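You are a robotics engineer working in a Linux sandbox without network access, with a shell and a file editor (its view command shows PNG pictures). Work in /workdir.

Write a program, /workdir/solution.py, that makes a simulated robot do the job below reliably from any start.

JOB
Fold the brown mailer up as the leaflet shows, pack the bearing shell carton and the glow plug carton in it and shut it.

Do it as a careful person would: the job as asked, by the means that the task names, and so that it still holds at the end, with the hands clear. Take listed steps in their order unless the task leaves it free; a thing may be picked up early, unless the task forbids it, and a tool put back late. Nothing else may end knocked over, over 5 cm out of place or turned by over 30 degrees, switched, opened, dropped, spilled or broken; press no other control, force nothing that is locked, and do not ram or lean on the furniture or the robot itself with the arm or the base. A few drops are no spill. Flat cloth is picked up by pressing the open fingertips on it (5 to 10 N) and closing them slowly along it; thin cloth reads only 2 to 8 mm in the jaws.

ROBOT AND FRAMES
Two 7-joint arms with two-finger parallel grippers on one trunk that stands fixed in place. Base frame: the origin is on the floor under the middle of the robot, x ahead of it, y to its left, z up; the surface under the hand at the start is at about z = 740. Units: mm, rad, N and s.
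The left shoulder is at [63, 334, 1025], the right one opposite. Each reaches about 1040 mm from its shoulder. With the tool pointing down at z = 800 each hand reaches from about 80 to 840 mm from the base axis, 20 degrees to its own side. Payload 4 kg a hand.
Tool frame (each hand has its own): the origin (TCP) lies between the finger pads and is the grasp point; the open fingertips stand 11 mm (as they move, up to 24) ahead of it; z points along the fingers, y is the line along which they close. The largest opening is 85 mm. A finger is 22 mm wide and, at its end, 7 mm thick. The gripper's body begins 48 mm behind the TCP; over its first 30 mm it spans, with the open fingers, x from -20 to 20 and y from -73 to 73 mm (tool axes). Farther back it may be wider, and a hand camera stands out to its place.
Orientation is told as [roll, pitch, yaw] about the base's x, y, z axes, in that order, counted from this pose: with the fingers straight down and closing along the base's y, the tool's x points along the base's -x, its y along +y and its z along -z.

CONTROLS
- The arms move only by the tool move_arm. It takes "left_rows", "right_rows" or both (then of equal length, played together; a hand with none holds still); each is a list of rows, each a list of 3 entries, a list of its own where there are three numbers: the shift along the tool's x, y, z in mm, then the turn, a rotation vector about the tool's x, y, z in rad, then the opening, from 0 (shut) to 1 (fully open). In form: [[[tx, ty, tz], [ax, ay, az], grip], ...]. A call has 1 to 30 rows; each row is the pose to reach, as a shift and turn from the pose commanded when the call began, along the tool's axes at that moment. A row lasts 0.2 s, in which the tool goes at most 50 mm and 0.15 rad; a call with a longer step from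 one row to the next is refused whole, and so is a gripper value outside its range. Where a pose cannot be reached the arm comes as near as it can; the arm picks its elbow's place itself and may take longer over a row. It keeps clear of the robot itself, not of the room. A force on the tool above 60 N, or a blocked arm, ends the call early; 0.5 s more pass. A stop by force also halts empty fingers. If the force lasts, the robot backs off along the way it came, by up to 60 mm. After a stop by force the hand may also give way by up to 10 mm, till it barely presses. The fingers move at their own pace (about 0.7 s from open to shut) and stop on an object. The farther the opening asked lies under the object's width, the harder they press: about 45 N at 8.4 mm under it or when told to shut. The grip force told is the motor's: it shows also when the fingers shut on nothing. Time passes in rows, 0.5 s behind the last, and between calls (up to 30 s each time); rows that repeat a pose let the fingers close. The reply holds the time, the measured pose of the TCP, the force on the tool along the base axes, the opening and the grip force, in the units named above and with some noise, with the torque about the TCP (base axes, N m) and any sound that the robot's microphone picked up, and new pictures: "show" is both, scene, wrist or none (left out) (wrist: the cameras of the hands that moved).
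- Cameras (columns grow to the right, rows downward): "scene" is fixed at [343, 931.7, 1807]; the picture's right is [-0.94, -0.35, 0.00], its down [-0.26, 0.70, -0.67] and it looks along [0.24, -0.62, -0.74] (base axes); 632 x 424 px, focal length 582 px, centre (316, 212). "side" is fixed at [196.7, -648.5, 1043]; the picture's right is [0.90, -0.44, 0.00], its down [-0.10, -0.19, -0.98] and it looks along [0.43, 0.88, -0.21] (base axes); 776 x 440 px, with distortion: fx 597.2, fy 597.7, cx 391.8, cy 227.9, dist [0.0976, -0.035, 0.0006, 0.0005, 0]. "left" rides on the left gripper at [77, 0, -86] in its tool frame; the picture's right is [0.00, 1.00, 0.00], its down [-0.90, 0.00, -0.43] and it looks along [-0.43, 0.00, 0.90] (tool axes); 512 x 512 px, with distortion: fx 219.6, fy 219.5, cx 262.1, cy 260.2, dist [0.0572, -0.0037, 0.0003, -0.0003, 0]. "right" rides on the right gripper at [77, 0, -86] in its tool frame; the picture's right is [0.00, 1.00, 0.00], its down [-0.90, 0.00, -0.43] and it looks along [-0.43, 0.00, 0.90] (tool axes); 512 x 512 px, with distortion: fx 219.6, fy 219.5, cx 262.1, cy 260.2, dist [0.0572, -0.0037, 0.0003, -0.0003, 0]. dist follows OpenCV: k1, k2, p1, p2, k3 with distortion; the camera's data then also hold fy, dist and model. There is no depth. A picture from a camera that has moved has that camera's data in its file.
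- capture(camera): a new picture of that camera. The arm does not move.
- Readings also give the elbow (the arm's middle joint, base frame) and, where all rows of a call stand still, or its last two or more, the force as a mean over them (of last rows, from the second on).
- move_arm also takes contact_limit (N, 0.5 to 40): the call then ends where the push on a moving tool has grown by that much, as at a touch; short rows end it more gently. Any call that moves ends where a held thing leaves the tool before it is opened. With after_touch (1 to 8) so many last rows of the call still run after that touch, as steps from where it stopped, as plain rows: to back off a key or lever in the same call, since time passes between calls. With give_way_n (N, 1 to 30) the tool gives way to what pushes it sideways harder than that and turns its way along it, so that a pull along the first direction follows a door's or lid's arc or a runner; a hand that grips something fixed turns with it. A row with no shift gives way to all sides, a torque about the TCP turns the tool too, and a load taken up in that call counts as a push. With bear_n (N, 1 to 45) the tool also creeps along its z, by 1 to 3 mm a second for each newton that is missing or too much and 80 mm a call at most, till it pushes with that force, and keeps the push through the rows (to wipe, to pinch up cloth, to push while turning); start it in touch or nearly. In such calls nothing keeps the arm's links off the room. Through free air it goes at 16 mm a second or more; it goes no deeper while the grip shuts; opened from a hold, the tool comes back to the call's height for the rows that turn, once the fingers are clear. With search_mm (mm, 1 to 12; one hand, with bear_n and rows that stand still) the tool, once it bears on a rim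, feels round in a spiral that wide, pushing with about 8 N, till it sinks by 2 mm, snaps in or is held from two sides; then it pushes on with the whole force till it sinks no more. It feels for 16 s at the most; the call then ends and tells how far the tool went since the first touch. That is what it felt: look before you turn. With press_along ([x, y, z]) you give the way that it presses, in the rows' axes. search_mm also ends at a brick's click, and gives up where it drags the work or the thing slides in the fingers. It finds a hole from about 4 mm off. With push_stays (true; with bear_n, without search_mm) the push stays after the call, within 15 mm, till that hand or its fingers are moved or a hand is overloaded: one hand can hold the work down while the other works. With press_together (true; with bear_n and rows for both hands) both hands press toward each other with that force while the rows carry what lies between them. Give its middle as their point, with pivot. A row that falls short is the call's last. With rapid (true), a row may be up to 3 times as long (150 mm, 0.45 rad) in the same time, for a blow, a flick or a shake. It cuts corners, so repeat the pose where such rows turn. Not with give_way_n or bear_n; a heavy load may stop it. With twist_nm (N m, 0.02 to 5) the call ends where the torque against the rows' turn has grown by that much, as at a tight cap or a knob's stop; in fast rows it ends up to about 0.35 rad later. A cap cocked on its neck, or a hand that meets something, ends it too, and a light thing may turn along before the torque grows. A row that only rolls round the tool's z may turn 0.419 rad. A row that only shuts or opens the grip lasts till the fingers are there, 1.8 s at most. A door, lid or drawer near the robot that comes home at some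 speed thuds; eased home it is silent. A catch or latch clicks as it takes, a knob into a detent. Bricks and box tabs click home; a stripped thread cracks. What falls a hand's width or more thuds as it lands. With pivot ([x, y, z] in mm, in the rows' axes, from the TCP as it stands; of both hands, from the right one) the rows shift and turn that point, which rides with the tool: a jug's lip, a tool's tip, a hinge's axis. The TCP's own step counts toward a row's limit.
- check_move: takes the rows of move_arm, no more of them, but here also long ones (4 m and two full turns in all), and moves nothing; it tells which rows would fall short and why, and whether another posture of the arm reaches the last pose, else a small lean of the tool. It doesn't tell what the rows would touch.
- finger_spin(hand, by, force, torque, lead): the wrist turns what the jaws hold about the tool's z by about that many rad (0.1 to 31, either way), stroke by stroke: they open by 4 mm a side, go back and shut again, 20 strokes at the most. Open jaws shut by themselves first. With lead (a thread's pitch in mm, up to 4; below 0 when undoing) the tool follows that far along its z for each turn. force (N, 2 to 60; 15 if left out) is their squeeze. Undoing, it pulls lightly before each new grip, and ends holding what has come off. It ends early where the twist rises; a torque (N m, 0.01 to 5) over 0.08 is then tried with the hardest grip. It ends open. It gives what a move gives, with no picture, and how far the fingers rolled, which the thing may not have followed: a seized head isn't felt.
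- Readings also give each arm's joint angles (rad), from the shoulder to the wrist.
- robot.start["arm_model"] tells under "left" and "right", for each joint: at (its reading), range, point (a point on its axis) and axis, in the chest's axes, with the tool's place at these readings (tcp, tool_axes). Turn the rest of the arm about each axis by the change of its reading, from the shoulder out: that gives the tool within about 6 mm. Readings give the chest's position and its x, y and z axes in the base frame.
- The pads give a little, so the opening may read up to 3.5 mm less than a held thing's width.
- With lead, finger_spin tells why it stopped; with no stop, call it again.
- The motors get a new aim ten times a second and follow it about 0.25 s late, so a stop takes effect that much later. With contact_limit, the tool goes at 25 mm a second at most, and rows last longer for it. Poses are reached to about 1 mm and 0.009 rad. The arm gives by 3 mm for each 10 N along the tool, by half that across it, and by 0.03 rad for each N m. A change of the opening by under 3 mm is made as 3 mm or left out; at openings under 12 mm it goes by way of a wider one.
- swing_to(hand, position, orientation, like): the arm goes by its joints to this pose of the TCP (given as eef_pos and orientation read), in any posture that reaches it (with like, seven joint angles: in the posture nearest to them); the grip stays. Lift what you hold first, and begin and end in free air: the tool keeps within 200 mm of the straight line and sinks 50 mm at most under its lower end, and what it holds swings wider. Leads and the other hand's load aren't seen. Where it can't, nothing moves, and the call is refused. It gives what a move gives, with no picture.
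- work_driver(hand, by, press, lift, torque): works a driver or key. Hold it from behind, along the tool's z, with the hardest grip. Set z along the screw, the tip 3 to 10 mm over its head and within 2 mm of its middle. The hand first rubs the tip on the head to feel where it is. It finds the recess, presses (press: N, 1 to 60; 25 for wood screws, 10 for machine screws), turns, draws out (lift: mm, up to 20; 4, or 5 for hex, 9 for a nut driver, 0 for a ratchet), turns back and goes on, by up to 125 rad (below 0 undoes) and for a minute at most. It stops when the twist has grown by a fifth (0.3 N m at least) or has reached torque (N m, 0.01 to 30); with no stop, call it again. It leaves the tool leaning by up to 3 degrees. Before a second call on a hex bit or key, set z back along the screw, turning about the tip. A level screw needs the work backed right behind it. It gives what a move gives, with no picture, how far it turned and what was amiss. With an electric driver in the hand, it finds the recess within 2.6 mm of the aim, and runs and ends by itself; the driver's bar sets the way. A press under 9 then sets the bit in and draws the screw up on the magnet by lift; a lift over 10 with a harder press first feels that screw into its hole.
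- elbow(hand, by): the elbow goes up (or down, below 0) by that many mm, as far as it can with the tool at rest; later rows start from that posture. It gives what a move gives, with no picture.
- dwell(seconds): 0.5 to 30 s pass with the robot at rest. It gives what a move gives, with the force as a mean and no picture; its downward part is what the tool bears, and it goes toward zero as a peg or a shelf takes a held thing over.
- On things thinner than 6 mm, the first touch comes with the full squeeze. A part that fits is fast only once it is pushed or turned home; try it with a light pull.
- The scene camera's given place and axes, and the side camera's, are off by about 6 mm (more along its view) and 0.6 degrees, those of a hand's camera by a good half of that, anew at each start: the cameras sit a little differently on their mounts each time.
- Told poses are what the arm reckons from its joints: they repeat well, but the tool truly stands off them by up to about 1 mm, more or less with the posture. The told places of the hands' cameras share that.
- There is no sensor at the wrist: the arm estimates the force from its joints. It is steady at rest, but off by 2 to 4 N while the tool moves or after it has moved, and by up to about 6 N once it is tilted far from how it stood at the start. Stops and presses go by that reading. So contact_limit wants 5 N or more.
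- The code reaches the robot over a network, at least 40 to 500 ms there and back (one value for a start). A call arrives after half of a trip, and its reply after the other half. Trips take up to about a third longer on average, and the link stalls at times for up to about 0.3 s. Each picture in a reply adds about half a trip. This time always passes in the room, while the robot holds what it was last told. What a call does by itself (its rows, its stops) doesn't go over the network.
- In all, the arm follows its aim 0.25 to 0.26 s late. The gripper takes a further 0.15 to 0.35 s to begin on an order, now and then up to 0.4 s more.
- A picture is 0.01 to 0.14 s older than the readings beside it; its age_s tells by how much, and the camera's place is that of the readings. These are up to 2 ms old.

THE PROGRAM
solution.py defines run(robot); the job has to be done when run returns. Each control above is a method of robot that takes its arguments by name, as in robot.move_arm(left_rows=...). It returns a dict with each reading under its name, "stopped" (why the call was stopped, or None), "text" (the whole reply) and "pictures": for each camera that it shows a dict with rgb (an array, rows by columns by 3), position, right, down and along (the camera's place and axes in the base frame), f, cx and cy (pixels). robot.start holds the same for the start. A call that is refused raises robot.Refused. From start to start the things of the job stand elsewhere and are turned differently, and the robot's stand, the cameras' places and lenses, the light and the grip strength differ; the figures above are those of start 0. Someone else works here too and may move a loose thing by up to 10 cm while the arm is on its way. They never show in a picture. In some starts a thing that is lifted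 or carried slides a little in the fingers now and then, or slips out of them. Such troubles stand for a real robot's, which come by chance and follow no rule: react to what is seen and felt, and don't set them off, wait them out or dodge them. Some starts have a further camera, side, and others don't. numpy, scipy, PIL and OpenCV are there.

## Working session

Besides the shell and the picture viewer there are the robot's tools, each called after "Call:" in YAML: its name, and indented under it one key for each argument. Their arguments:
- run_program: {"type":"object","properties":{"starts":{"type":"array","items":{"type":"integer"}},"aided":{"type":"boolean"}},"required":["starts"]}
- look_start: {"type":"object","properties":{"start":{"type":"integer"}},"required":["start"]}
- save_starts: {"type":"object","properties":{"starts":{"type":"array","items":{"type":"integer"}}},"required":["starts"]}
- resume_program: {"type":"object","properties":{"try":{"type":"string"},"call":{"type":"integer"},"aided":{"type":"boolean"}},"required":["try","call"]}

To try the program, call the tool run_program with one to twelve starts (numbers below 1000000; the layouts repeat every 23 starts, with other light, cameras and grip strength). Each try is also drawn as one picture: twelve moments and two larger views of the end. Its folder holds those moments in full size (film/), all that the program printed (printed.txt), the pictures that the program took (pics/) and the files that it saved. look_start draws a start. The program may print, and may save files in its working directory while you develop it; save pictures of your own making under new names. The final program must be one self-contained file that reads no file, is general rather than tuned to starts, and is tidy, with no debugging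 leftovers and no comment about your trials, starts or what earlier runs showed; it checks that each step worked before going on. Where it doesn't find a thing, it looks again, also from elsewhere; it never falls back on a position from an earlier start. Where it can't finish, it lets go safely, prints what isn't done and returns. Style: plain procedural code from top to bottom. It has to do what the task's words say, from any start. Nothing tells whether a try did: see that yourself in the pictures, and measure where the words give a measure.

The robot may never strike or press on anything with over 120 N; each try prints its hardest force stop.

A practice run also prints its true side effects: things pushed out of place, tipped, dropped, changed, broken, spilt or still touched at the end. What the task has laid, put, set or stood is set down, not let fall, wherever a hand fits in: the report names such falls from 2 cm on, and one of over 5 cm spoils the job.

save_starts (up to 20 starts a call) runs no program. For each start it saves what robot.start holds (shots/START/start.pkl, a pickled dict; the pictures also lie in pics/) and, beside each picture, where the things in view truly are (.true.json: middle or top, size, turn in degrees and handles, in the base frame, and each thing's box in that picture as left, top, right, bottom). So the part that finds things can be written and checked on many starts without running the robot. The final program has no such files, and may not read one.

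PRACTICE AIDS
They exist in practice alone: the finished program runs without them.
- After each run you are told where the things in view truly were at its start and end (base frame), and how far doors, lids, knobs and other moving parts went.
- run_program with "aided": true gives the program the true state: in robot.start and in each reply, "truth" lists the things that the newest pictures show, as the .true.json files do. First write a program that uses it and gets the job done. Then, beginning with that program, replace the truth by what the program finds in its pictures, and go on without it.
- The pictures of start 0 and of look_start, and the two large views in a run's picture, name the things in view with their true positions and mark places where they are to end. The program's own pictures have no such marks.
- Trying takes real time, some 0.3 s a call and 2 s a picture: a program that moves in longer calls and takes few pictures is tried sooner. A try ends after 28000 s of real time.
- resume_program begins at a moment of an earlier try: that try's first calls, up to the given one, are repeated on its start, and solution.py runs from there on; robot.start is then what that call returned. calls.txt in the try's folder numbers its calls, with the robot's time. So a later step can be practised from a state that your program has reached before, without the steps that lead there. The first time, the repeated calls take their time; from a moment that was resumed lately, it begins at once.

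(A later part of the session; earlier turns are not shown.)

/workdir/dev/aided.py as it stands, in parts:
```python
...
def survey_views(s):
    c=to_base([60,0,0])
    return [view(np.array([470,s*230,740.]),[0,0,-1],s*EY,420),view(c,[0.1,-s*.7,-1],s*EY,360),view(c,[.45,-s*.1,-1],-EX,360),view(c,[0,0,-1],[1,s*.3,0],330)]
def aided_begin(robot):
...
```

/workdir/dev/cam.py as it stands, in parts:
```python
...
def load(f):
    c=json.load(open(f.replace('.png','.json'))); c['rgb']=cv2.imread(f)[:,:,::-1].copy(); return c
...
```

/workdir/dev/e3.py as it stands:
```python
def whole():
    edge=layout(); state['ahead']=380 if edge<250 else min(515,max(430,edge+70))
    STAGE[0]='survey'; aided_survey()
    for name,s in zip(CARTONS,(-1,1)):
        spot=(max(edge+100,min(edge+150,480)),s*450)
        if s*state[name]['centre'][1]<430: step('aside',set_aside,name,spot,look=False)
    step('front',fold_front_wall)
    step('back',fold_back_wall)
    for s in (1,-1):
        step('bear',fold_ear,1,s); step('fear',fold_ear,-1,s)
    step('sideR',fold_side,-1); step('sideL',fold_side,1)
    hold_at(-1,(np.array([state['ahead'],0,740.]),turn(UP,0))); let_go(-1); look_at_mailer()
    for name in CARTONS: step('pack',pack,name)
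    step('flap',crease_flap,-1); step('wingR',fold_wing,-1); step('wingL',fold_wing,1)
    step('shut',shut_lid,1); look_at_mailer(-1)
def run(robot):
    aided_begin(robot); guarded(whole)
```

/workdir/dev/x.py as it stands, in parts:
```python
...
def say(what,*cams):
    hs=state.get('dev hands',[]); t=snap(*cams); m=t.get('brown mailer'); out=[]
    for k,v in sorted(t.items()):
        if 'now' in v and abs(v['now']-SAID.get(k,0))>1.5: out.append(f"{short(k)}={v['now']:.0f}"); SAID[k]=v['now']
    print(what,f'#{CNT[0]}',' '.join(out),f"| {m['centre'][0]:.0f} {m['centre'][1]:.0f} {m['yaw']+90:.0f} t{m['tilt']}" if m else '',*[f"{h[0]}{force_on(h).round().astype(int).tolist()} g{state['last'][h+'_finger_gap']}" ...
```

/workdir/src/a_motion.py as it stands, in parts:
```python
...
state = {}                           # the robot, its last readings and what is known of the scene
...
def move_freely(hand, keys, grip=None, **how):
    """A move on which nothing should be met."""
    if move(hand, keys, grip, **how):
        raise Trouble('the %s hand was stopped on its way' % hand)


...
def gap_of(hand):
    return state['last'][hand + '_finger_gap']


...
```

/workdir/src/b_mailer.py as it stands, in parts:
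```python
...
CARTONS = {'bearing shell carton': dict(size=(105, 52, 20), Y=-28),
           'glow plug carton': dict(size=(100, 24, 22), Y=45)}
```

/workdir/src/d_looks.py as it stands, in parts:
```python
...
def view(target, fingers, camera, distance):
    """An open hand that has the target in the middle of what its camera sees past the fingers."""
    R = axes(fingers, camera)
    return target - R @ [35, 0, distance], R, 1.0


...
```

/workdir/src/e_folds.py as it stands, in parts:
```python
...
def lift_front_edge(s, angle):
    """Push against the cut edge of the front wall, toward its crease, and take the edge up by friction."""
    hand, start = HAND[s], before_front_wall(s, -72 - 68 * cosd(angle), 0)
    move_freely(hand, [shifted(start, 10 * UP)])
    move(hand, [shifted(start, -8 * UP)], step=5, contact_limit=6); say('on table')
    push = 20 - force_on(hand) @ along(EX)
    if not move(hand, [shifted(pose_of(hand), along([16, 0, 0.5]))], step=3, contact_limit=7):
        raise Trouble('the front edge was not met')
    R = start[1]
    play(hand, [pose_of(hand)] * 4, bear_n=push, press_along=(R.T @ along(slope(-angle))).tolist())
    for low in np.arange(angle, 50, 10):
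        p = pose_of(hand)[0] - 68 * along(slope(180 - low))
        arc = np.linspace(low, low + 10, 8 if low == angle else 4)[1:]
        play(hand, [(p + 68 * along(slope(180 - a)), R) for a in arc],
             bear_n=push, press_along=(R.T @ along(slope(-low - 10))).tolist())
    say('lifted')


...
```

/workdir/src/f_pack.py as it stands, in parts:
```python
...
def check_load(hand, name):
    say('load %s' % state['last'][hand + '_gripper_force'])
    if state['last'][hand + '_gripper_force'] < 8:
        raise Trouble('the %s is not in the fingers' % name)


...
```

Call:
run_program:
  starts: [14,1,18,12]
  aided: true

```text
start 14: the program ran to its end; ended at 293 s after 110 calls; force stops 0; side effects: spares front is still touched; picture: runs/041_start14/film.png
truly, at the start (base frame, mm): brown mailer middle [458.0, 59.0, 741.0], turned -81.0 degrees; bearing shell carton middle [620.0, -166.0, 750.0], turned -162.0 degrees; brown mailer inside top [462.0, 60.0, 743.0], turned -81.0 degrees; glow plug carton middle [434.0, 416.0, 751.0], turned 26.0 degrees; brown mailer right inner wall middle [490.0, -150.0, 741.0], turned to 0.0 degrees (shut 90.0, open 0.0); brown mailer right wall top middle [484.0, -114.0, 741.0], turned to 0.0 degrees (shut 90.0, open 0.0); brown mailer right outer wall middle [479.0, -77.0, 741.0], turned to 0.0 degrees (shut 90.0, open 0.0); brown mailer right back ear middle [573.0, -54.0, 741.0], turned to 0.0 degrees (shut 90.0, open 0.0); brown mailer right front ear middle [382.0, -83.0, 741.0], turned to -0.0 degrees (shut 90.0, open 0.0); brown mailer left inner wall middle [427.0, 268.0, 741.0], turned to 0.0 degrees (shut 90.0, open 0.0); brown mailer left wall top middle [432.0, 232.0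, 741.0], turned to 0.0 degrees (shut 90.0, open 0.0); brown mailer left outer wall middle [438.0, 195.0, 741.0], turned to 0.0 degrees (shut 90.0, open 0.0); brown mailer left back ear middle [535.0, 201.0, 741.0], turned to 0.0 degrees (shut 90.0, open 0.0); brown mailer right lid wing middle [669.0, -28.0, 741.0], turned to 0.0 degrees (shut 90.0, open 0.0); brown mailer left front ear middle [344.0, 172.0, 741.0], turned to -0.0 degrees (shut 90.0, open 0.0); brown mailer back wall middle [556.0, 74.0, 741.0], turned to -0.0 degrees (shut 90.0, open 0.0)
truly, at the end (base frame, mm): brown mailer middle [449.0, 55.0, 742.0], turned -81.0 degrees; bearing shell carton middle [460.0, -450.0, 750.0], turned -162.0 degrees; brown mailer inside top [453.0, 56.0, 743.0], turned -81.0 degrees; glow plug carton middle [460.0, 450.0, 751.0], turned 26.0 degrees; brown mailer front wall middle [383.0, 45.0, 775.0], turned to 85.4 degrees (shut 90.0, open 0.0); brown mailer right front ear middle [398.0, -83.0, 774.0], turned to -10.4 degrees (shut 90.0, open 0.0); brown mailer right outer wall middle [470.0, -81.0, 742.0], turned to 0.0 degrees (shut 90.0, open 0.0); brown mailer right wall top middle [476.0, -118.0, 742.0], turned to -0.0 degrees (shut 90.0, open 0.0); brown mailer left front ear middle [358.0, 171.0, 774.0], turned to -10.4 degrees (shut 90.0, open 0.0); brown mailer right inner wall middle [481.0, -154.0, 742.0], turned to -0.0 degrees (shut 90.0, open 0.0); brown mailer back wall middle [546.0, 70.0, 742.0], turned to -0.0 degrees (shut 90.0, open 0.0); brown mailer right back ear middle [564.0, -57.0, 742.0], turned to 0.1 degrees (shut 90.0, open 0.0); brown mailer left outer wall middle [428.0, 191.0, 742.0], turned to 0.0 degrees (shut 90.0, open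 0.0); brown mailer left wall top middle [422.0, 228.0, 742.0], turned to 0.0 degrees (shut 90.0, open 0.0); brown mailer left back ear middle [525.0, 197.0, 742.0], turned to 0.0 degrees (shut 90.0, open 0.0); brown mailer lid middle [641.0, 85.0, 741.0], turned to 0.0 degrees (shut 90.0, open 0.0)
truly, parts that move: brown mailer right inner wall turns from 90 (shut) to 0 (open) degrees: 0 at the start, 0 to 0 on the way, -0 at the end; brown mailer right wall top turns from 90 (shut) to 0 (open) degrees: 0 at the start, 0 to 0 on the way, -0 at the end; brown mailer right outer wall turns from 90 (shut) to 0 (open) degrees: 0 at the start, 0 to 0 on the way, 0 at the end; brown mailer right back ear turns from 90 (shut) to 0 (open) degrees: 0 at the start, 0 to 0.1 on the way, 0.1 at the end; brown mailer right front ear turns from 90 (shut) to 0 (open) degrees: -0 at the start, -24.8 to -0 on the way, -10.4 at the end; brown mailer left inner wall turns from 90 (shut) to 0 (open) degrees: 0 at the start, 0 to 0 on the way, 0 at the end; brown mailer left wall top turns from 90 (shut) to 0 (open) degrees: 0 at the start, 0 to 0 on the way, 0 at the end; brown mailer left outer wall turns from 90 (shut) to 0 (open) degrees: 0 at the start, 0 to 0 on the way, 0 at the end
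load 18.9 #43  | 458 59 9 t0 r[1, -1, -1] g51.8
load 18.7 #45  | 458 59 9 t0 r[1, 0, -2] g51.8
aside #51  |458 59 9
load 14.7 #59  | 458 59 9 t0 l[1, -1, 1] g23.7
load 14.6 #61  | 458 59 9 t0 l[1, -1, 0] g23.7
aside #67  |458 59 9
on table #82  | 459 59 8 t0 l[1, -1, 1] g0.0
lifted #90 fw=56 | 459 60 8 t0 l[-12, 0, 13] g0.0
front #103 fw=85 lfe=-10 rfe=-10 |449 55 9
FAILED back 109 Trouble('the right hand was stopped on its way')

start 1: the program ran to its end; ended at 281 s after 95 calls; force stops 0; side effects: spares front is still touched; picture: runs/041_start1/film.png
truly, at the start (base frame, mm): brown mailer middle [387.0, 31.0, 741.0], turned -65.0 degrees; bearing shell carton middle [319.0, -261.0, 750.0], turned -154.0 degrees; brown mailer inside top [391.0, 32.0, 743.0], turned -65.0 degrees; glow plug carton middle [509.0, 471.0, 751.0], turned -15.0 degrees; brown mailer left lid wing middle [513.0, 221.0, 741.0], turned to 0.0 degrees (shut 90.0, open 0.0); brown mailer right inner wall middle [478.0, -161.0, 741.0], turned to 0.0 degrees (shut 90.0, open 0.0); brown mailer right wall top middle [462.0, -127.0, 741.0], turned to 0.0 degrees (shut 90.0, open 0.0); brown mailer tuck flap middle [647.0, 154.0, 741.0], turned to -0.0 degrees (shut 90.0, open 0.0); brown mailer right outer wall middle [446.0, -94.0, 741.0], turned to 0.0 degrees (shut 90.0, open 0.0); brown mailer left back ear middle [419.0, 188.0, 741.0], turned to 0.0 degrees (shut 90.0, open 0.0); brown mailer right back ear middle [530.0, -44.0, 741.0], turned to 0.0 degrees (shut 90.0, open 0.0); brown mailer lid middle [563.0, 114.0, 741.0], turned to -0.0 degrees (shut 90.0, open 0.0); brown mailer right front ear middle [355.0, -127.0, 741.0], turned to -0.0 degrees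 (shut 90.0, open 0.0); brown mailer right lid wing middle [614.0, 8.0, 741.0], turned to 0.0 degrees (shut 90.0, open 0.0); leaflet middle [817.0, 152.0, 873.0], turned -85.0 degrees; brown mailer back wall middle [476.0, 73.0, 741.0], turned to -0.0 degrees (shut 90.0, open 0.0)
truly, at the end (base frame, mm): brown mailer middle [378.0, 24.0, 742.0], turned -64.0 degrees; bearing shell carton middle [361.0, -450.0, 750.0], turned -154.0 degrees; brown mailer inside top [381.0, 26.0, 743.0], turned -64.0 degrees; glow plug carton middle [509.0, 471.0, 751.0], turned -15.0 degrees; brown mailer front wall middle [318.0, -5.0, 775.0], turned to 86.0 degrees (shut 90.0, open 0.0); brown mailer right front ear middle [369.0, -122.0, 774.0], turned to -11.1 degrees (shut 90.0, open 0.0); brown mailer right outer wall middle [437.0, -100.0, 742.0], turned to 0.0 degrees (shut 90.0, open 0.0); brown mailer right wall top middle [453.0, -133.0, 742.0], turned to -0.0 degrees (shut 90.0, open 0.0); brown mailer right inner wall middle [469.0, -166.0, 742.0], turned to -0.0 degrees (shut 90.0, open 0.0); brown mailer left front ear middle [257.0, 109.0, 774.0], turned to -11.1 degrees (shut 90.0, open 0.0); brown mailer back wall middle [466.0, 67.0, 742.0], turned to -0.0 degrees (shut 90.0, open 0.0); brown mailer right back ear middle [521.0, -50.0, 742.0], turned to 0.0 degrees (shut 90.0, open 0.0); brown mailer left outer wall middle [318.0, 148.0, 742.0], turned to 0.0 degrees (shut 90.0, open 0.0); brown mailer left wall top middle [302.0, 182.0, 742.0], turned to 0.0 degrees (shut 90.0, open 0.0); brown mailer left back ear middle [409.0, 182.0, 742.0], turned to 0.0 degrees (shut 90.0, open 0.0); brown mailer lid middle [553.0, 109.0, 742.0], turned to 0.1 degrees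 (shut 90.0, open 0.0)
truly, parts that move: brown mailer left lid wing turns from 90 (shut) to 0 (open) degrees: 0 at the start, 0 to 0 on the way, 0 at the end; brown mailer right inner wall turns from 90 (shut) to 0 (open) degrees: 0 at the start, 0 to 0 on the way, -0 at the end; brown mailer right wall top turns from 90 (shut) to 0 (open) degrees: 0 at the start, 0 to 0 on the way, -0 at the end; brown mailer tuck flap turns from 90 (shut) to 0 (open) degrees: -0 at the start, -0 to -0 on the way, -0 at the end; brown mailer right outer wall turns from 90 (shut) to 0 (open) degrees: 0 at the start, 0 to 0 on the way, 0 at the end; brown mailer left back ear turns from 90 (shut) to 0 (open) degrees: 0 at the start, 0 to 0 on the way, 0 at the end; brown mailer right back ear turns from 90 (shut) to 0 (open) degrees: 0 at the start, 0 to 0 on the way, 0 at the end; brown mailer lid turns from 90 (shut) to 0 (open) degrees: -0 at the start, -0 to 0.1 on the way, 0.1 at the end
! rating 36 right 0.07
load 16.6 #43  | 387 31 25 t0 r[0, 0, 0] g52.0
load 15.9 #45  | 387 31 25 t0 r[1, 0, -1] g52.0
aside #51  |387 31 25
on table #67  | 387 31 25 t0 l[1, -2, 0] g0.0
lifted #75 fw=56 | 387 31 25 t0 l[-13, -4, 12] g0.0
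front #88 fw=85 lfe=-11 rfe=-11 |378 24 26
! rating 89 right 0.06
FAILED back 94 Trouble('the right hand was stopped on its way')

start 18: the program ran to its end; ended at 337 s after 109 calls; force stops 0; side effects: spares front is still touched; picture: runs/041_start18/film.png
truly, at the start (base frame, mm): brown mailer middle [610.0, 66.0, 741.0], turned -104.0 degrees; bearing shell carton middle [649.0, -337.0, 750.0], turned 25.0 degrees; brown mailer inside top [614.0, 65.0, 743.0], turned -104.0 degrees; glow plug carton middle [542.0, 367.0, 751.0], turned 15.0 degrees; brown mailer right inner wall middle [560.0, -139.0, 741.0], turned to 0.0 degrees (shut 90.0, open 0.0); brown mailer right wall top middle [569.0, -104.0, 741.0], turned to 0.0 degrees (shut 90.0, open 0.0); brown mailer right outer wall middle [578.0, -67.0, 741.0], turned to 0.0 degrees (shut 90.0, open 0.0); brown mailer right front ear middle [486.0, -36.0, 741.0], turned to -0.0 degrees (shut 90.0, open 0.0); brown mailer left front ear middle [547.0, 214.0, 741.0], turned to -0.0 degrees (shut 90.0, open 0.0); brown mailer right back ear middle [674.0, -82.0, 741.0], turned to 0.0 degrees (shut 90.0, open 0.0); brown mailer front wall middle [515.0, 89.0, 741.0], turned to 0.0 degrees (shut 90.0, open 0.0); brown mailer left outer wall middle [643.0, 200.0, 741.0], turned to 0.0 degrees (shut 90.0, open 0.0); brown mailer left wall top middle [652.0, 236.0, 741.0], turned to 0.0 degrees (shut 90.0, open 0.0); brown mailer left inner wall middle [660.0, 272.0, 741.0], turned to 0.0 degrees (shut 90.0, open 0.0); brown mailer right lid wing middle [772.0, -94.0, 741.0], turned to 0.0 degrees (shut 90.0, open 0.0); brown mailer back wall middle [706.0, 43.0, 741.0], turned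 to -0.0 degrees (shut 90.0, open 0.0)
truly, at the end (base frame, mm): brown mailer middle [601.0, 69.0, 741.0], turned -104.0 degrees; bearing shell carton middle [559.0, -450.0, 750.0], turned 25.0 degrees; brown mailer inside top [605.0, 68.0, 743.0], turned -104.0 degrees; glow plug carton middle [560.0, 449.0, 751.0], turned 15.0 degrees; brown mailer front wall middle [536.0, 85.0, 775.0], turned to 86.3 degrees (shut 90.0, open 0.0); brown mailer right front ear middle [500.0, -38.0, 774.0], turned to -12.9 degrees (shut 90.0, open 0.0); brown mailer right outer wall middle [568.0, -65.0, 742.0], turned to 0.0 degrees (shut 90.0, open 0.0); brown mailer right wall top middle [559.0, -101.0, 742.0], turned to -0.0 degrees (shut 90.0, open 0.0); brown mailer left front ear middle [561.0, 210.0, 774.0], turned to -12.9 degrees (shut 90.0, open 0.0); brown mailer right inner wall middle [550.0, -137.0, 742.0], turned to -0.0 degrees (shut 90.0, open 0.0); brown mailer back wall middle [696.0, 45.0, 741.0], turned to -0.0 degrees (shut 90.0, open 0.0); brown mailer right back ear middle [664.0, -79.0, 742.0], turned to 0.0 degrees (shut 90.0, open 0.0); brown mailer left outer wall middle [634.0, 202.0, 742.0], turned to 0.0 degrees (shut 90.0, open 0.0); brown mailer left wall top middle [643.0, 239.0, 742.0], turned to 0.0 degrees (shut 90.0, open 0.0); brown mailer left back ear middle [725.0, 171.0, 742.0], turned to 0.1 degrees (shut 90.0, open 0.0); brown mailer lid middle [790.0, 22.0, 741.0], turned to 0.0 degrees (shut 90.0, open 0.0)
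truly, parts that move: brown mailer right inner wall turns from 90 (shut) to 0 (open) degrees: 0 at the start, 0 to 0 on the way, -0 at the end; brown mailer right wall top turns from 90 (shut) to 0 (open) degrees: 0 at the start, 0 to 0 on the way, -0 at the end; brown mailer right outer wall turns from 90 (shut) to 0 (open) degrees: 0 at the start, 0 to 0 on the way, 0 at the end; brown mailer right front ear turns from 90 (shut) to 0 (open) degrees: -0 at the start, -27.9 to -0 on the way, -12.9 at the end; brown mailer left front ear turns from 90 (shut) to 0 (open) degrees: -0 at the start, -27.9 to -0 on the way, -12.9 at the end; brown mailer right back ear turns from 90 (shut) to 0 (open) degrees: 0 at the start, 0 to 0 on the way, 0 at the end; brown mailer front wall turns from 90 (shut) to 0 (open) degrees: 0 at the start, 0 to 147.2 on the way, 86.3 at the end; brown mailer left outer wall turns from 90 (shut) to 0 (open) degrees: 0 at the start, 0 to 0 on the way, 0 at the end
! rating 16 left 0.02
! rating 32 right -15.83
! 33 right hand out of reach, approached as far as the arm can: row 10 (row 10: joint 4, 6 at its end (1 is at the shoulder); short by 
load 17.9 #43  | 610 66 -14 t0 r[2, -1, -1] g52.0
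load 17.4 #45  | 610 66 -14 t0 r[2, 0, -2] g52.0
aside #51  |610 66 -14
load 9.2 #59  | 610 66 -14 t0 l[-1, 0, -1] g23.5
load 9.3 #61  | 610 66 -14 t0 l[-1, 0, -1] g23.5
aside #67  |610 66 -14
! rating 76 right 0.06
on table #81  | 612 65 -14 t0 r[0, 1, -2] g0.0
lifted #89 fw=61 | 612 65 -14 t0 r[-11, -3, 13] g0.0
front #102 fw=86 lfe=-13 rfe=-13 |601 69 -14
! rating 103 right 0.07
FAILED back 108 Trouble('the right hand was stopped on its way')

start 12: the program ran to its end; ended at 261 s after 94 calls; force stops 0; side effects: spares front is still touched; picture: runs/041_start12/film.png
truly, at the start (base frame, mm): brown mailer middle [552.0, 163.0, 741.0], turned -111.0 degrees; bearing shell carton middle [506.0, -135.0, 750.0], turned -40.0 degrees; brown mailer inside top [556.0, 162.0, 743.0], turned -111.0 degrees; glow plug carton middle [487.0, 469.0, 751.0], turned 12.0 degrees; brown mailer left front ear middle [507.0, 318.0, 741.0], turned to -0.0 degrees (shut 90.0, open 0.0); brown mailer right inner wall middle [478.0, -35.0, 741.0], turned to 0.0 degrees (shut 90.0, open 0.0); brown mailer right wall top middle [491.0, 0.0, 741.0], turned to 0.0 degrees (shut 90.0, open 0.0); brown mailer left wall top middle [614.0, 327.0, 741.0], turned to 0.0 degrees (shut 90.0, open 0.0); brown mailer left inner wall middle [627.0, 361.0, 741.0], turned to 0.0 degrees (shut 90.0, open 0.0); brown mailer left outer wall middle [601.0, 292.0, 741.0], turned to 0.0 degrees (shut 90.0, open 0.0); brown mailer right outer wall middle [504.0, 35.0, 741.0], turned to 0.0 degrees (shut 90.0, open 0.0); brown mailer right front ear middle [416.0, 77.0, 741.0], turned to -0.0 degrees (shut 90.0, open 0.0); brown mailer front wall middle [461.0, 198.0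, 741.0], turned to 0.0 degrees (shut 90.0, open 0.0); brown mailer right back ear middle [598.0, 9.0, 741.0], turned to 0.0 degrees (shut 90.0, open 0.0); brown mailer left back ear middle [688.0, 250.0, 741.0], turned to 0.0 degrees (shut 90.0, open 0.0); brown mailer right lid wing middle [694.0, -15.0, 741.0], turned to 0.0 degrees (shut 90.0, open 0.0)
truly, at the end (base frame, mm): brown mailer middle [543.0, 168.0, 742.0], turned -111.0 degrees; bearing shell carton middle [481.0, -450.0, 750.0], turned -40.0 degrees; brown mailer inside top [547.0, 167.0, 743.0], turned -111.0 degrees; glow plug carton middle [487.0, 469.0, 751.0], turned 12.0 degrees; brown mailer front wall middle [480.0, 192.0, 775.0], turned to 85.3 degrees (shut 90.0, open 0.0); brown mailer right front ear middle [429.0, 75.0, 774.0], turned to -12.8 degrees (shut 90.0, open 0.0); brown mailer right outer wall middle [494.0, 40.0, 742.0], turned to 0.0 degrees (shut 90.0, open 0.0); brown mailer right wall top middle [480.0, 5.0, 742.0], turned to 0.0 degrees (shut 90.0, open 0.0); brown mailer left front ear middle [520.0, 314.0, 774.0], turned to -12.8 degrees (shut 90.0, open 0.0); brown mailer right inner wall middle [467.0, -29.0, 742.0], turned to 0.0 degrees (shut 90.0, open 0.0); brown mailer back wall middle [634.0, 133.0, 742.0], turned to -0.0 degrees (shut 90.0, open 0.0); brown mailer right back ear middle [587.0, 13.0, 742.0], turned to 0.0 degrees (shut 90.0, open 0.0); brown mailer left outer wall middle [592.0, 296.0, 742.0], turned to 0.0 degrees (shut 90.0, open 0.0); brown mailer left wall top middle [605.0, 331.0, 742.0], turned to -0.0 degrees (shut 90.0, open 0.0); brown mailer left back ear middle [679.0, 254.0, 742.0], turned to 0.0 degrees (shut 90.0, open 0.0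); brown mailer lid middle [724.0, 98.0, 742.0], turned to 0.0 degrees (shut 90.0, open 0.0)
truly, parts that move: brown mailer left front ear turns from 90 (shut) to 0 (open) degrees: -0 at the start, -27.9 to -0 on the way, -12.8 at the end; brown mailer right inner wall turns from 90 (shut) to 0 (open) degrees: 0 at the start, 0 to 0 on the way, 0 at the end; brown mailer right wall top turns from 90 (shut) to 0 (open) degrees: 0 at the start, 0 to 0 on the way, 0 at the end; brown mailer left wall top turns from 90 (shut) to 0 (open) degrees: 0 at the start, 0 to 0 on the way, -0 at the end; brown mailer left inner wall turns from 90 (shut) to 0 (open) degrees: 0 at the start, 0 to 0 on the way, 0 at the end; brown mailer left outer wall turns from 90 (shut) to 0 (open) degrees: 0 at the start, 0 to 0 on the way, 0 at the end; brown mailer right outer wall turns from 90 (shut) to 0 (open) degrees: 0 at the start, 0 to 0 on the way, 0 at the end; brown mailer right front ear turns from 90 (shut) to 0 (open) degrees: -0 at the start, -27.9 to -0 on the way, -12.8 at the end
! rating 32 right -20.26
! 33 right hand out of reach, approached as far as the arm can: row 12 (row 12: joint 4, 6 at its end (1 is at the shoulder); short by 
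load 17.9 #43  | 552 163 -21 t0 r[0, 1, 3] g52.1
load 17.5 #45  | 552 163 -21 t0 r[1, 0, -3] g52.1
aside #51  |552 163 -21
! rating 61 right 0.05
on table #66  | 552 163 -21 t0 r[0, 0, 2] g0.0
! 73 right hand out of reach, approached as far as the arm can: row 3 (row 3: the arm would meet the robot's body; short by 2.0 mm and 
lifted #74 fw=59 | 552 163 -21 t0 r[-13, 0, 14] g0.0
front #87 fw=86 lfe=-13 rfe=-13 |542 168 -21
! rating 88 right 0.07
FAILED back 93 Trouble('the right hand was stopped on its way')
```

```bash
cd /workdir; ./lg 041_start14 103 110 q; grep -A1 '^#109' runs/041_start14/log.txt | cut -c1-400; ls runs/041_start14 runs/041_start14/pics | tr '\n' ' '
```

```text
#103 right: 3 r tip [-75.4, -143.9, 441.5] F [-0.5, -0.2, -1.3] gap 85.1 q [2.32, -0.88, 1.0, 1.58, -2.62, -1.38, 0.56]
#104 swing_to hand: right,  rating 0.10619410697177031 r tip [-74.8, -286.9, 376.0] F [-1.0, 0.1, -1.5] gap 85.1 q [1.12, 0.08, 1.14, 1.58, 2.88, -1.47, 1.77]
#105 right: 7 r tip [-73.5, -57.1, 246.3] F [-0.5, -1.4, -0.4] gap 42.9 q [1.37, 0.33, 0.91, 1.72, 2.7, -1.1, 1.4]
#106 right: 3 r tip [-72.7, -57.2, 127.7] F [0.2, -0.3, -0.9] gap 42.9 q [1.25, 0.5, 0.79, 1.93, 2.46, -0.81, 1.64]
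#108 right: 2 r tip [-71.4, -53.9, 82.2] F [-0.6, 0.3, -0.1] gap 42.9 q [1.18, 0.58, 0.69, 1.98, 2.35, -0.69, 1.76]
#109 right: 5, contact_limit: 10 stopped in row 3 (right hand):  r tip [-70.7, -50.8, 69.9] F [0.1, -0.8, 1.9] gap 0.0 q [1.16, 0.6, 0.66, 1.98, 2.32, -0.67, 1.77] Traceback (most recent call last): File "solution.py", line 948, in guarded try: f() ~^^ File "solution.py", line 958, in whole step('back',fold_back_wall) ~~~~^^^^^^^^^^^^^^^^^^^^^^^ File "solution.py", line 944, in step STAGE[0]=name; f(*a) ~^^^^ File "solution.py", line 544, in fold_back_wall hold_at(-1, flat_place()) ~~~~~~~^^^^^^^^^^^^^^^^^^ File "solution.py", line 419, in hold_at take_front_wall(s, place) ~~~~~~~~~~~~~~~^^^^^^^^^^ File "solution.py", line 396, in take_front_wall move_freely(hand, [grasp], step=10, contact_limit=10) ~~~~~~~~~~~^^^^^^^^^^^^^^^^^^^^^^^^^^^^^^^^^^^^^^^^^^ File "solution.py", line 207, in move_freely raise Trouble('the %s hand was stopped on its way' % hand) <run_path>.Trouble: the right hand was stopped on its way 
#109 move_arm t=292.4 {'right_rows': 5, 'contact_limit': 10} stopped in row 3 (right hand): the force on the tool changed by as much as was asked; the commanded pose now lies on the row's line, as far along as the tool got
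     r tip [-70.7, -50.8, 69.9] F [0.1, -0.8, 1.9] gap 0.0 q [1.16, 0.6, 0.66, 1.98, 2.32, -0.67, 1.77]
runs/041_start14: calls.txt film film.png log.txt pics printed.txt shots.pkl solution.py  runs/041_start14/pics: 000_left.json 000_left.png 000_right.json 000_right.png 000_scene.json 000_scene.png 000_side.json 000_side.png 001_scene.json 001_scene.png 002_left.json 002_left.png 003_right.json 003_right.png 007_left.json 007_left.png 012_left.json 012_left.png 017_left.json 017_left.png 022_left.json 022_left.png 028_right.json 028_right.png 033_right.json 033_right.png 038_right.json 038_right.png 044_right.json 044_right.png 050_right.json 050_right.png 055_scene.json 055_scene.png 057_scene.json 057_scene.png 061_right.json 061_right.png 069_left.json 069_left.png 073_scene.json 073_scene.png 075_scene.json 075_scene.png 079_left.json 079_left.png 085_right.json 085_right.png 096_left.json 096_left.png 099_scene.json 099_scene.png 107_scene.json 107_scene.png 120_right.json 120_right.png 121_scene.json 121_scene.png 127_right.json 127_right.png 130_scene.json 130_scene.png 
```

```bash
cd /workdir && python - <<'E'
a=open('src/e_folds.py').read()
a=a.replace("move_freely(hand, [grasp], step=10, contact_limit=10)","move_freely(hand, [grasp], 0.5, step=10, contact_limit=10)")
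a=a.replace("; say('on table')","").replace("    say('lifted')\n","")
open('src/e_folds.py','w').write(a)
a=open('src/f_pack.py').read()
a=a.replace("""    say('load %s' % state['last'][hand + '_gripper_force'])
    if state['last'][hand + '_gripper_force'] < 8:""","""    if abs(gap_of(hand) - CARTONS[name]['size'][1]) > 2.5:""")
open('src/f_pack.py','w').write(a)
a=open('dev/aided.py').read()
a=a.replace("view(c,[0,0,-1],[1,s*.3,0],330)]","view(c,[0.1,s*.35,-1],[.3,-s,0],330)]")
open('dev/aided.py','w').write(a)
E
./mk dev/aided.py dev/e3.py
```

```text
ok
```

Call:
run_program:
  starts: [0,3]
  aided: true

```text
start 0: the program ran to its end; ended at 1388 s after 501 calls; force stops 0; side effects: none; picture: runs/042_start0/film.png
truly, at the start (base frame, mm): brown mailer middle [534.0, 149.0, 741.0], turned -102.0 degrees; bearing shell carton middle [566.0, -200.0, 750.0], turned -178.0 degrees; brown mailer inside top [538.0, 148.0, 743.0], turned -102.0 degrees; glow plug carton middle [678.0, 431.0, 751.0], turned 149.0 degrees; brown mailer left wall top middle [570.0, 320.0, 741.0], turned to 0.0 degrees (shut 90.0, open 0.0); brown mailer left inner wall middle [577.0, 356.0, 741.0], turned to 0.0 degrees (shut 90.0, open 0.0); brown mailer left front ear middle [465.0, 295.0, 741.0], turned to -0.0 degrees (shut 90.0, open 0.0); brown mailer left outer wall middle [562.0, 284.0, 741.0], turned to 0.0 degrees (shut 90.0, open 0.0); brown mailer right inner wall middle [490.0, -58.0, 741.0], turned to 0.0 degrees (shut 90.0, open 0.0); brown mailer right wall top middle [498.0, -22.0, 741.0], turned to 0.0 degrees (shut 90.0, open 0.0); brown mailer left back ear middle [655.0, 255.0, 741.0], turned to 0.0 degrees (shut 90.0, open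 0.0); brown mailer right outer wall middle [505.0, 15.0, 741.0], turned to 0.0 degrees (shut 90.0, open 0.0); brown mailer front wall middle [438.0, 169.0, 741.0], turned to 0.0 degrees (shut 90.0, open 0.0); brown mailer right front ear middle [413.0, 43.0, 741.0], turned to -0.0 degrees (shut 90.0, open 0.0); brown mailer right back ear middle [602.0, 3.0, 741.0], turned to 0.0 degrees (shut 90.0, open 0.0); brown mailer back wall middle [630.0, 129.0, 741.0], turned to -0.0 degrees (shut 90.0, open 0.0)
truly, at the end (base frame, mm): brown mailer middle [431.0, -25.0, 741.0], turned -104.0 degrees; bearing shell carton middle [429.0, -53.0, 753.0], turned -14.0 degrees; brown mailer inside top [435.0, -26.0, 743.0], turned -104.0 degrees; glow plug carton middle [446.0, 19.0, 754.0], turned 166.0 degrees; brown mailer tuck flap middle [370.0, -9.0, 872.0], turned to 62.5 degrees (shut 90.0, open 0.0); brown mailer lid middle [444.0, -28.0, 848.0], turned to 51.8 degrees (shut 90.0, open 0.0); brown mailer right lid wing middle [406.0, -112.0, 828.0], turned to 93.3 degrees (shut 90.0, open 0.0); brown mailer left lid wing middle [451.0, 64.0, 828.0], turned to 93.0 degrees (shut 90.0, open 0.0); brown mailer left wall top middle [456.0, 72.0, 809.0], turned to 92.6 degrees (shut 90.0, open 0.0); brown mailer right wall top middle [407.0, -122.0, 810.0], turned to 89.6 degrees (shut 90.0, open 0.0); brown mailer left outer wall middle [457.0, 75.0, 776.0], turned to 89.6 degrees (shut 90.0, open 0.0); brown mailer left front ear middle [422.0, 81.0, 774.0], turned to 89.6 degrees (shut 90.0, open 0.0); brown mailer left inner wall middle [455.0, 68.0, 776.0], turned to 86.8 degrees (shut 90.0, open 0.0); brown mailer right back ear middle [440.0, -131.0, 774.0],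 turned to 89.6 degrees (shut 90.0, open 0.0); brown mailer right inner wall middle [407.0, -118.0, 776.0], turned to 89.8 degrees (shut 90.0, open 0.0); brown mailer left back ear middle [490.0, 64.0, 774.0], turned to 89.6 degrees (shut 90.0, open 0.0)
truly, parts that move: brown mailer left wall top turns from 90 (shut) to 0 (open) degrees: 0 at the start, 0 to 99.7 on the way, 92.6 at the end; brown mailer left inner wall turns from 90 (shut) to 0 (open) degrees: 0 at the start, 0 to 105.9 on the way, 86.8 at the end; brown mailer left front ear turns from 90 (shut) to 0 (open) degrees: -0 at the start, -12.1 to 142.1 on the way, 89.6 at the end; brown mailer left outer wall turns from 90 (shut) to 0 (open) degrees: 0 at the start, -0.3 to 90.4 on the way, 89.6 at the end; brown mailer right inner wall turns from 90 (shut) to 0 (open) degrees: 0 at the start, 0 to 120.7 on the way, 89.8 at the end; brown mailer right wall top turns from 90 (shut) to 0 (open) degrees: 0 at the start, 0 to 90.9 on the way, 89.6 at the end; brown mailer left back ear turns from 90 (shut) to 0 (open) degrees: 0 at the start, -27.8 to 145.5 on the way, 89.6 at the end; brown mailer right outer wall turns from 90 (shut) to 0 (open) degrees: 0 at the start, -0.5 to 90.4 on the way, 89.6 at the end
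! rating 16 left -0.09
! rating 32 right -40.27
! 33 right hand out of reach, approached as far as the arm can: row 12 (row 12: joint 6 at its end (1 is at the shoulder); short by 19.
aside #49  |534 149 -12
mailer off by 13
front #83 fw=82 |522 153 -12
! rating 84 right 0.07
back #118 bw=77 fw=89 lbe=-12 llw=-4 rbe=-12 |428 10 -12
bear #138 lbe=85 |430 -25 -14
fear #152 lbe=71 lfe=82 |430 -25 -14
! rating 162 left 0.06
bear #188 rbe=83 |431 24 14
fear #202 rfe=82 |431 24 14
nudged #207 bw=92 fw=92 rlw=7 | 430 27 15 t5 r[4, -5, 0] g0.0
after nudge #212 bw=78 fw=88 | 431 24 14 t0 r[0, -1, 2] g0.0
rolled #223 bw=80 rbe=90 rfe=90 riw=115 rlw=0 row=90 rwt=50 | 431 24 14 t0 r[-3, 2, 8] g19.3
eased #225 rwt=52 | 431 22 14 t1 r[0, 2, -3] g17.3
loose 0 #233 bw=84 riw=102 rwt=77 | 433 25 15 t0 l[1, -2, 0] g2.9 r[-1, -1, 4] g12.8
! 234 heard: click, click
loose 2 #237 bw=88 riw=90 rwt=91 | 433 25 15 t0 l[2, -1, 1] g2.9 r[-5, -2, 33] g12.8
sideR #247  |433 25 15
! rating 257 right 0.06
rolled #280 lbe=90 lfe=90 liw=69 low=89 lwt=94 | 429 -23 -14 t1 l[1, -6, 6] g21.2
eased #282 liw=77 lwt=89 | 430 -21 -14 t2 l[2, -5, 0] g19.6
! 287 heard: click, click
loose 2 #290 liw=94 lwt=85 | 435 -26 -16 t0 l[1, -2, 4] g13.1 r[0, -1, 2] g2.9
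loose 2 #294 liw=87 lwt=93 | 435 -26 -16 t0 l[0, -2, 31] g13.1 r[0, 0, 3] g2.9
sideL #304  |435 -26 -15
pack #342  |431 -1 0
pack #365  |431 1 0
! rating 366 left 0.06
flap #395 tf=58 |430 25 14
held #403 rlw=158 | 431 26 15 t1 l[1, 1, 1] g3.2 r[0, -5, 2] g17.3
wingR #412 bw=91 rlw=93 |430 25 14
! rating 422 right 0.06
held #442 llw=157 | 431 -25 -15 t1 l[4, 0, 2] g17.3 r[-1, -2, 0] g3.2
wingL #451 llw=93 |430 -24 -14
lead #479 l=47 tf=111 | 431 -25 -14 t0 l[2, -1, 7] g61.2
lead #481 l=66 tf=105 | 431 -25 -14 t0 l[-1, -1, 6] g61.6
home #484 fw=91 l=85 tf=70 | 431 -25 -14 t0 l[-1, 2, 16] g82.1
shut #496 l=52 tf=62 |431 -25 -14

start 3: the program ran to its end; ended at 143 s after 43 calls; force stops 0; side effects: none; picture: runs/042_start3/film.png
truly, at the start (base frame, mm): brown mailer middle [572.0, 106.0, 741.0], turned -60.0 degrees; bearing shell carton middle [605.0, -296.0, 750.0], turned -143.0 degrees; brown mailer inside top [575.0, 108.0, 743.0], turned -60.0 degrees; glow plug carton middle [546.0, 415.0, 751.0], turned 64.0 degrees; brown mailer left wall top middle [485.0, 258.0, 741.0], turned to 0.0 degrees (shut 90.0, open 0.0); brown mailer left inner wall middle [467.0, 290.0, 741.0], turned to 0.0 degrees (shut 90.0, open 0.0); brown mailer left outer wall middle [504.0, 226.0, 741.0], turned to 0.0 degrees (shut 90.0, open 0.0); brown mailer left front ear middle [424.0, 170.0, 741.0], turned to -0.0 degrees (shut 90.0, open 0.0); brown mailer left back ear middle [592.0, 266.0, 741.0], turned to 0.0 degrees (shut 90.0, open 0.0); brown mailer right front ear middle [552.0, -54.0, 741.0], turned to -0.0 degrees (shut 90.0, open 0.0); brown mailer front wall middle [487.0, 58.0, 741.0], turned to 0.0 degrees (shut 90.0, open 0.0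); brown mailer back wall middle [657.0, 155.0, 741.0], turned to -0.0 degrees (shut 90.0, open 0.0); brown mailer left lid wing middle [683.0, 305.0, 741.0], turned to 0.0 degrees (shut 90.0, open 0.0); brown mailer right outer wall middle [640.0, -13.0, 741.0], turned to 0.0 degrees (shut 90.0, open 0.0); brown mailer right wall top middle [659.0, -46.0, 741.0], turned to 0.0 degrees (shut 90.0, open 0.0); brown mailer right inner wall middle [677.0, -78.0, 741.0], turned to 0.0 degrees (shut 90.0, open 0.0)
truly, at the end (base frame, mm): brown mailer middle [572.0, 106.0, 741.0], turned -60.0 degrees; bearing shell carton middle [626.0, -365.0, 750.0], turned -144.0 degrees; brown mailer inside top [575.0, 108.0, 743.0], turned -60.0 degrees; glow plug carton middle [546.0, 415.0, 751.0], turned 64.0 degrees; brown mailer right inner wall middle [677.0, -78.0, 741.0], turned to 0.0 degrees (shut 90.0, open 0.0); brown mailer right front ear middle [552.0, -54.0, 741.0], turned to -0.0 degrees (shut 90.0, open 0.0); brown mailer right wall top middle [659.0, -46.0, 741.0], turned to 0.0 degrees (shut 90.0, open 0.0); brown mailer right outer wall middle [640.0, -13.0, 741.0], turned to 0.0 degrees (shut 90.0, open 0.0); firing order chart middle [801.0, -500.0, 873.0], turned 90.0 degrees; lead boot middle [945.0, -293.0, 749.0], turned 6.0 degrees; brown mailer right back ear middle [720.0, 42.0, 741.0], turned to 0.0 degrees (shut 90.0, open 0.0); brown mailer front wall middle [487.0, 58.0, 741.0], turned to 0.0 degrees (shut 90.0, open 0.0); red plug lead middle [945.0, -465.0, 744.0]; lead boot middle [990.0, -363.0, 749.0], turned -90.0 degrees; brown mailer left inner wall middle [467.0, 290.0, 741.0], turned to 0.0 degrees (shut 90.0, open 0.0); brown mailer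 left wall top middle [485.0, 258.0, 741.0], turned to 0.0 degrees (shut 90.0, open 0.0)
truly, parts that move: brown mailer left wall top turns from 90 (shut) to 0 (open) degrees: 0 at the start, 0 to 0 on the way, 0 at the end; brown mailer left inner wall turns from 90 (shut) to 0 (open) degrees: 0 at the start, 0 to 0 on the way, 0 at the end; brown mailer left outer wall turns from 90 (shut) to 0 (open) degrees: 0 at the start, 0 to 0 on the way, 0 at the end; brown mailer left front ear turns from 90 (shut) to 0 (open) degrees: -0 at the start, -0 to -0 on the way, -0 at the end; brown mailer left back ear turns from 90 (shut) to 0 (open) degrees: 0 at the start, 0 to 0 on the way, 0 at the end; brown mailer right front ear turns from 90 (shut) to 0 (open) degrees: -0 at the start, -0 to -0 on the way, -0 at the end; brown mailer front wall turns from 90 (shut) to 0 (open) degrees: 0 at the start, 0 to 0 on the way, 0 at the end; brown mailer back wall turns from 90 (shut) to 0 (open) degrees: -0 at the start, -0 to -0 on the way, -0 at the end
! rating 16 left -0.06
! rating 32 right -47.21
! 33 right hand out of reach, approached as far as the arm can: row 12 (row 12: joint 6 at its end (1 is at the shoulder); short by 22.
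FAILED aside 42 Trouble('the bearing shell carton is not in the fingers')
```

```bash
cd /workdir; ./lg 042_start3 35 43; ./lg 042_start0 476 492; python - <<'E'
import pickle
S=pickle.load(open('runs/042_start3/shots.pkl','rb'))
for s in S[-2:]: print(s['call'],s['kind'],s['truth']['bearing shell carton'])
E
tail -8 runs/042_start3/calls.txt | cut -c1-150; ls runs/042_start0/pics | tail -24 | tr '\n' ' '
```

```text
#35 right: 12 r tip [-369.0, -372.6, 386.6] F [-0.6, 2.7, 0.3] gap 85.1
#36 swing_to hand: right,  rating 0.23982429040526565 r tip [-351.6, -265.7, 370.1] F [0.1, 0.8, 0.3] gap 85.1
#37 right: 6 r tip [-172.6, -363.9, 292.7] F [-0.6, 2.0, -2.0] gap 80.4
#38 right: 6 r tip [-172.5, -364.3, 82.6] F [1.5, 1.2, -0.4] gap 80.4
#40 right: 1 r tip [-172.1, -364.3, 43.8] F [0.7, 0.2, 0.3] gap 80.4
#41 right: 4, contact_limit: 8 r tip [-172.7, -365.0, 13.7] F [-0.8, 1.4, 2.1] gap 80.4
#42 right: 5 r tip [-172.3, -364.8, 4.0] F [0.2, 0.4, -0.6] gap 48.5 Traceback (most recent call last): File "solution.py", line 946, in guarded try: f() ~^^ File "solution.py", line 954, in whole if s*state[name]['centre'][1]<430: step('aside',set_aside,name,spot,look=False) ~~~~^^^^^^^^^^^^^^^^^^^^^^^^^^^^^^^^^^^^^^^^ File "solution.py", line 942, in step STAGE[0]=name; f(*a) ~^^^^ File "solution.py", line 811, in set_aside keys = pick_up(hand, name, way_on) File "solution.py", line 791, in pick_up check_load(hand, name) ~~~~~~~~~~^^^^^^^^^^^^ File "solution.py", line 797, in check_load raise Trouble('the %s is not in the fingers' % name) <run_path>.Trouble: the bearing shell carton is not in the fingers 

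#476 left: 2 l tip [64.4, -9.2, 240.3] F [2.6, -1.5, 1.2] gap 60.5
#477 left: 4 l tip [63.9, -9.8, 218.4] F [1.6, -0.7, 1.9] gap 60.5
#478 left: 30 l tip [-20.6, -10.1, 110.8] F [1.9, -0.8, 6.6] gap 61.2
#480 left: 6 l tip [-27.9, -10.5, 88.1] F [-0.7, -0.8, 5.7] gap 61.6
#482 left: 2 l tip [-33.1, -10.3, 90.3] F [3.1, -0.8, 3.0] gap 81.2
#483 left: 12, contact_limit: 25 l tip [-34.1, -10.8, 63.4] F [-1.9, 1.9, 16.0] gap 82.1
#485 dwell seconds: 4 l tip [-34.1, -10.8, 63.3] F [-2.1, 1.7, 15.6] gap 82.1 r tip [0.7, -107.3, 67.5] F [-1.2, -1.2, 33.2] gap 86.0
#486 left: 3 stopped in row 3 (left hand): the held thing left the tool; the commanded pose is now the measured one l tip [-34.4, -10.0, 85.7] F [0.1, -0.1, 3.1] gap 80.5
#487 left: 4 l tip [-34.6, -9.7, 185.7] F [1.9, -2.5, 0.4] gap 79.9
#488 left: 10 l tip [-25.1, 308.1, 378.9] F [-0.5, -1.7, -0.2] gap 79.9
#489 right: 1 r tip [0.0, -110.0, 78.3] F [-2.0, -0.4, 0.7] gap 85.1
#490 right: 5 r tip [0.1, -150.1, 179.1] F [-0.4, -1.3, 1.0] gap 85.1
#491 right: 6 r tip [39.7, -163.8, 388.9] F [-0.8, -0.9, 1.3] gap 85.1
#492 swing_to hand: right,  rating 0.471445413049262 r tip [62.1, -74.5, 441.3] F [0.3, -1.5, 1.5] gap 85.1
34 survey {'name': 'bearing shell carton', 'centre': [605.0, -296.0, 750.0], 'size': [105.0, 52.0, 20.0], 'yaw': -143.0, 'tilt': 0, 'foot_top_z': [740.0, 760.0], 'seen': 34, 'fresh': True}
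39 bearing shell carton {'name': 'bearing shell carton', 'centre': [605.0, -296.0, 750.0], 'size': [105.0, 52.0, 20.0], 'yaw': -143.0, 'tilt': 0, 'foot_top_z': [740.0, 760.0], 'seen': 39, 'fresh': True}
36 134.2 s swing_to
37 136.7 s move_arm
38 138.5 s move_arm
39 138.6 s capture
40 139.4 s move_arm
41 141.2 s move_arm
42 143.3 s move_arm
43 143.4 s capture
497_right.json 497_right.png 498_scene.json 498_scene.png 503_right.json 503_right.png 510_left.json 510_left.png 511_scene.json 511_scene.png 518_scene.json 518_scene.png 520_scene.json 520_scene.png 523_scene.json 523_scene.png 533_right.json 533_right.png 534_scene.json 534_scene.png 538_right.json 538_right.png 539_scene.json 539_scene.png 
```

```bash
cd /workdir
ls -la --time-style=full-iso runs/042_start0 runs/042_start3 solution.py | cut -c30-; ls -la --time-style=full-iso runs/042_start0/pics | cut -c30- | sed -n '4p;30p;60p;$p'; python - <<'E'
import re,collections
t0=0; c=collections.Counter(); n=collections.Counter()
for l in open('/workdir/runs/042_start0/calls.txt'):
    p=l.split()
    try: t=float(p[1])
    except: continue
    c[p[3]]+=t-t0; n[p[3]]+=1; t0=t
print(c,n)
E
```

```text
3 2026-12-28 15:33:57.308411064 +0000 solution.py



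 4096 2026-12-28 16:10:51.508311627 +0000 .
 4096 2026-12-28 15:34:09.372410522 +0000 ..
10378 1970-01-01 00:00:00.000000000 +0000 calls.txt
 4096 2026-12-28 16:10:51.456311629 +0000 film
22708 1970-01-01 00:00:00.000000000 +0000 film.png
73707 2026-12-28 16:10:17.300313163 +0000 log.txt
12288 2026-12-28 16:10:15.988740654 +0000 pics
 1871 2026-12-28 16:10:12.097090330 +0000 printed.txt
39046 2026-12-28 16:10:17.340313161 +0000 shots.pkl
43663 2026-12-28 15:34:09.388928420 +0000 solution.py



4096 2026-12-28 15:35:50.528405979 +0000 .
4096 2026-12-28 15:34:09.372410522 +0000 ..
 808 1970-01-01 00:00:00.000000000 +0000 calls.txt
4096 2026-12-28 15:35:50.500405981 +0000 film
1041 1970-01-01 00:00:00.000000000 +0000 film.png
6901 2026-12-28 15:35:44.284406260 +0000 log.txt
4096 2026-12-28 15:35:44.264566280 +0000 pics
 258 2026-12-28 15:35:43.760406283 +0000 printed.txt
2705 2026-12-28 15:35:44.292406259 +0000 shots.pkl
3663 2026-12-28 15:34:09.012410538 +0000 solution.py
73 1970-01-01 00:00:00.000000000 +0000 000_left.json
72 1970-01-01 00:00:00.000000000 +0000 039_right.json
78 1970-01-01 00:00:00.000000000 +0000 165_left.json
05 1970-01-01 00:00:00.000000000 +0000 539_scene.png
Counter({'move_arm': 750.9000000000001, 'swing_to': 534.6, 'dwell': 77.19999999999982, 'capture': 24.80000000000005}) Counter({'move_arm': 327, 'capture': 98, 'swing_to': 59, 'dwell': 17})
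```

```bash
cd /workdir && cat > dev/show.py <<'E'
import pickle,sys,cv2,numpy as np
S=pickle.load(open(f'runs/{sys.argv[1]}/shots.pkl','rb'))
if len(sys.argv)==2:
    print(' '.join(f"{i}:{s['stage']}/{s['kind'][:6]}/{s['hand'][0]}" for i,s in enumerate(S))); sys.exit()
ims=[]
for i in map(int,sys.argv[2:]):
    im=cv2.imdecode(S[i]['pic']['rgb'],1)[:400,:,::-1].copy(); cv2.putText(im,f"{i} {S[i]['stage']} {S[i]['kind']}",(4,16),0,.55,(255,255,255),1); ims.append(im)
while len(ims)%3: ims.append(ims[0]*0)
cv2.imwrite('pics/a.png',np.vstack([np.hstack(ims[i:i+3]) for i in range(0,len(ims),3)]))
E
python dev/show.py 042_start0
```

```text
0:survey/survey/l 1:survey/survey/l 2:survey/survey/l 3:survey/survey/l 4:survey/survey/r 5:survey/survey/r 6:survey/survey/r 7:survey/survey/r 8:aside/bearin/r 9:aside/bearin/r 10:front/check/l 11:front/check/r 12:front/search/r 13:back/check/r 14:back/search/l 15:back/search/l 16:bear/search/l 17:bear/search/l 18:fear/search/l 19:bear/search/l 20:bear/check/l 21:bear/search/r 22:bear/search/r 23:fear/search/r 24:sideR/search/r 25:sideL/search/r 26:sideL/check/r 27:sideL/search/l 28:sideL/search/l 29:sideL/search/l 30:sideL/search/r 31:pack/bearin/r 32:pack/check/r 33:pack/bearin/r 34:pack/search/l 35:pack/glow p/l 36:pack/check/l 37:pack/glow p/l 38:pack/search/l 39:flap/check/l 40:flap/search/r 41:flap/search/r 42:wingR/search/r 43:wingL/search/r 44:wingL/check/r 45:wingL/search/l 46:wingL/search/l 47:shut/search/r 48:shut/check/r 49:shut/search/l 50:shut/search/r 51:shut/search/r
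```

```bash
cd /workdir && python dev/show.py 042_start0 12 15 18 24 29 38 41 46 50
```

```text
(no output)
```

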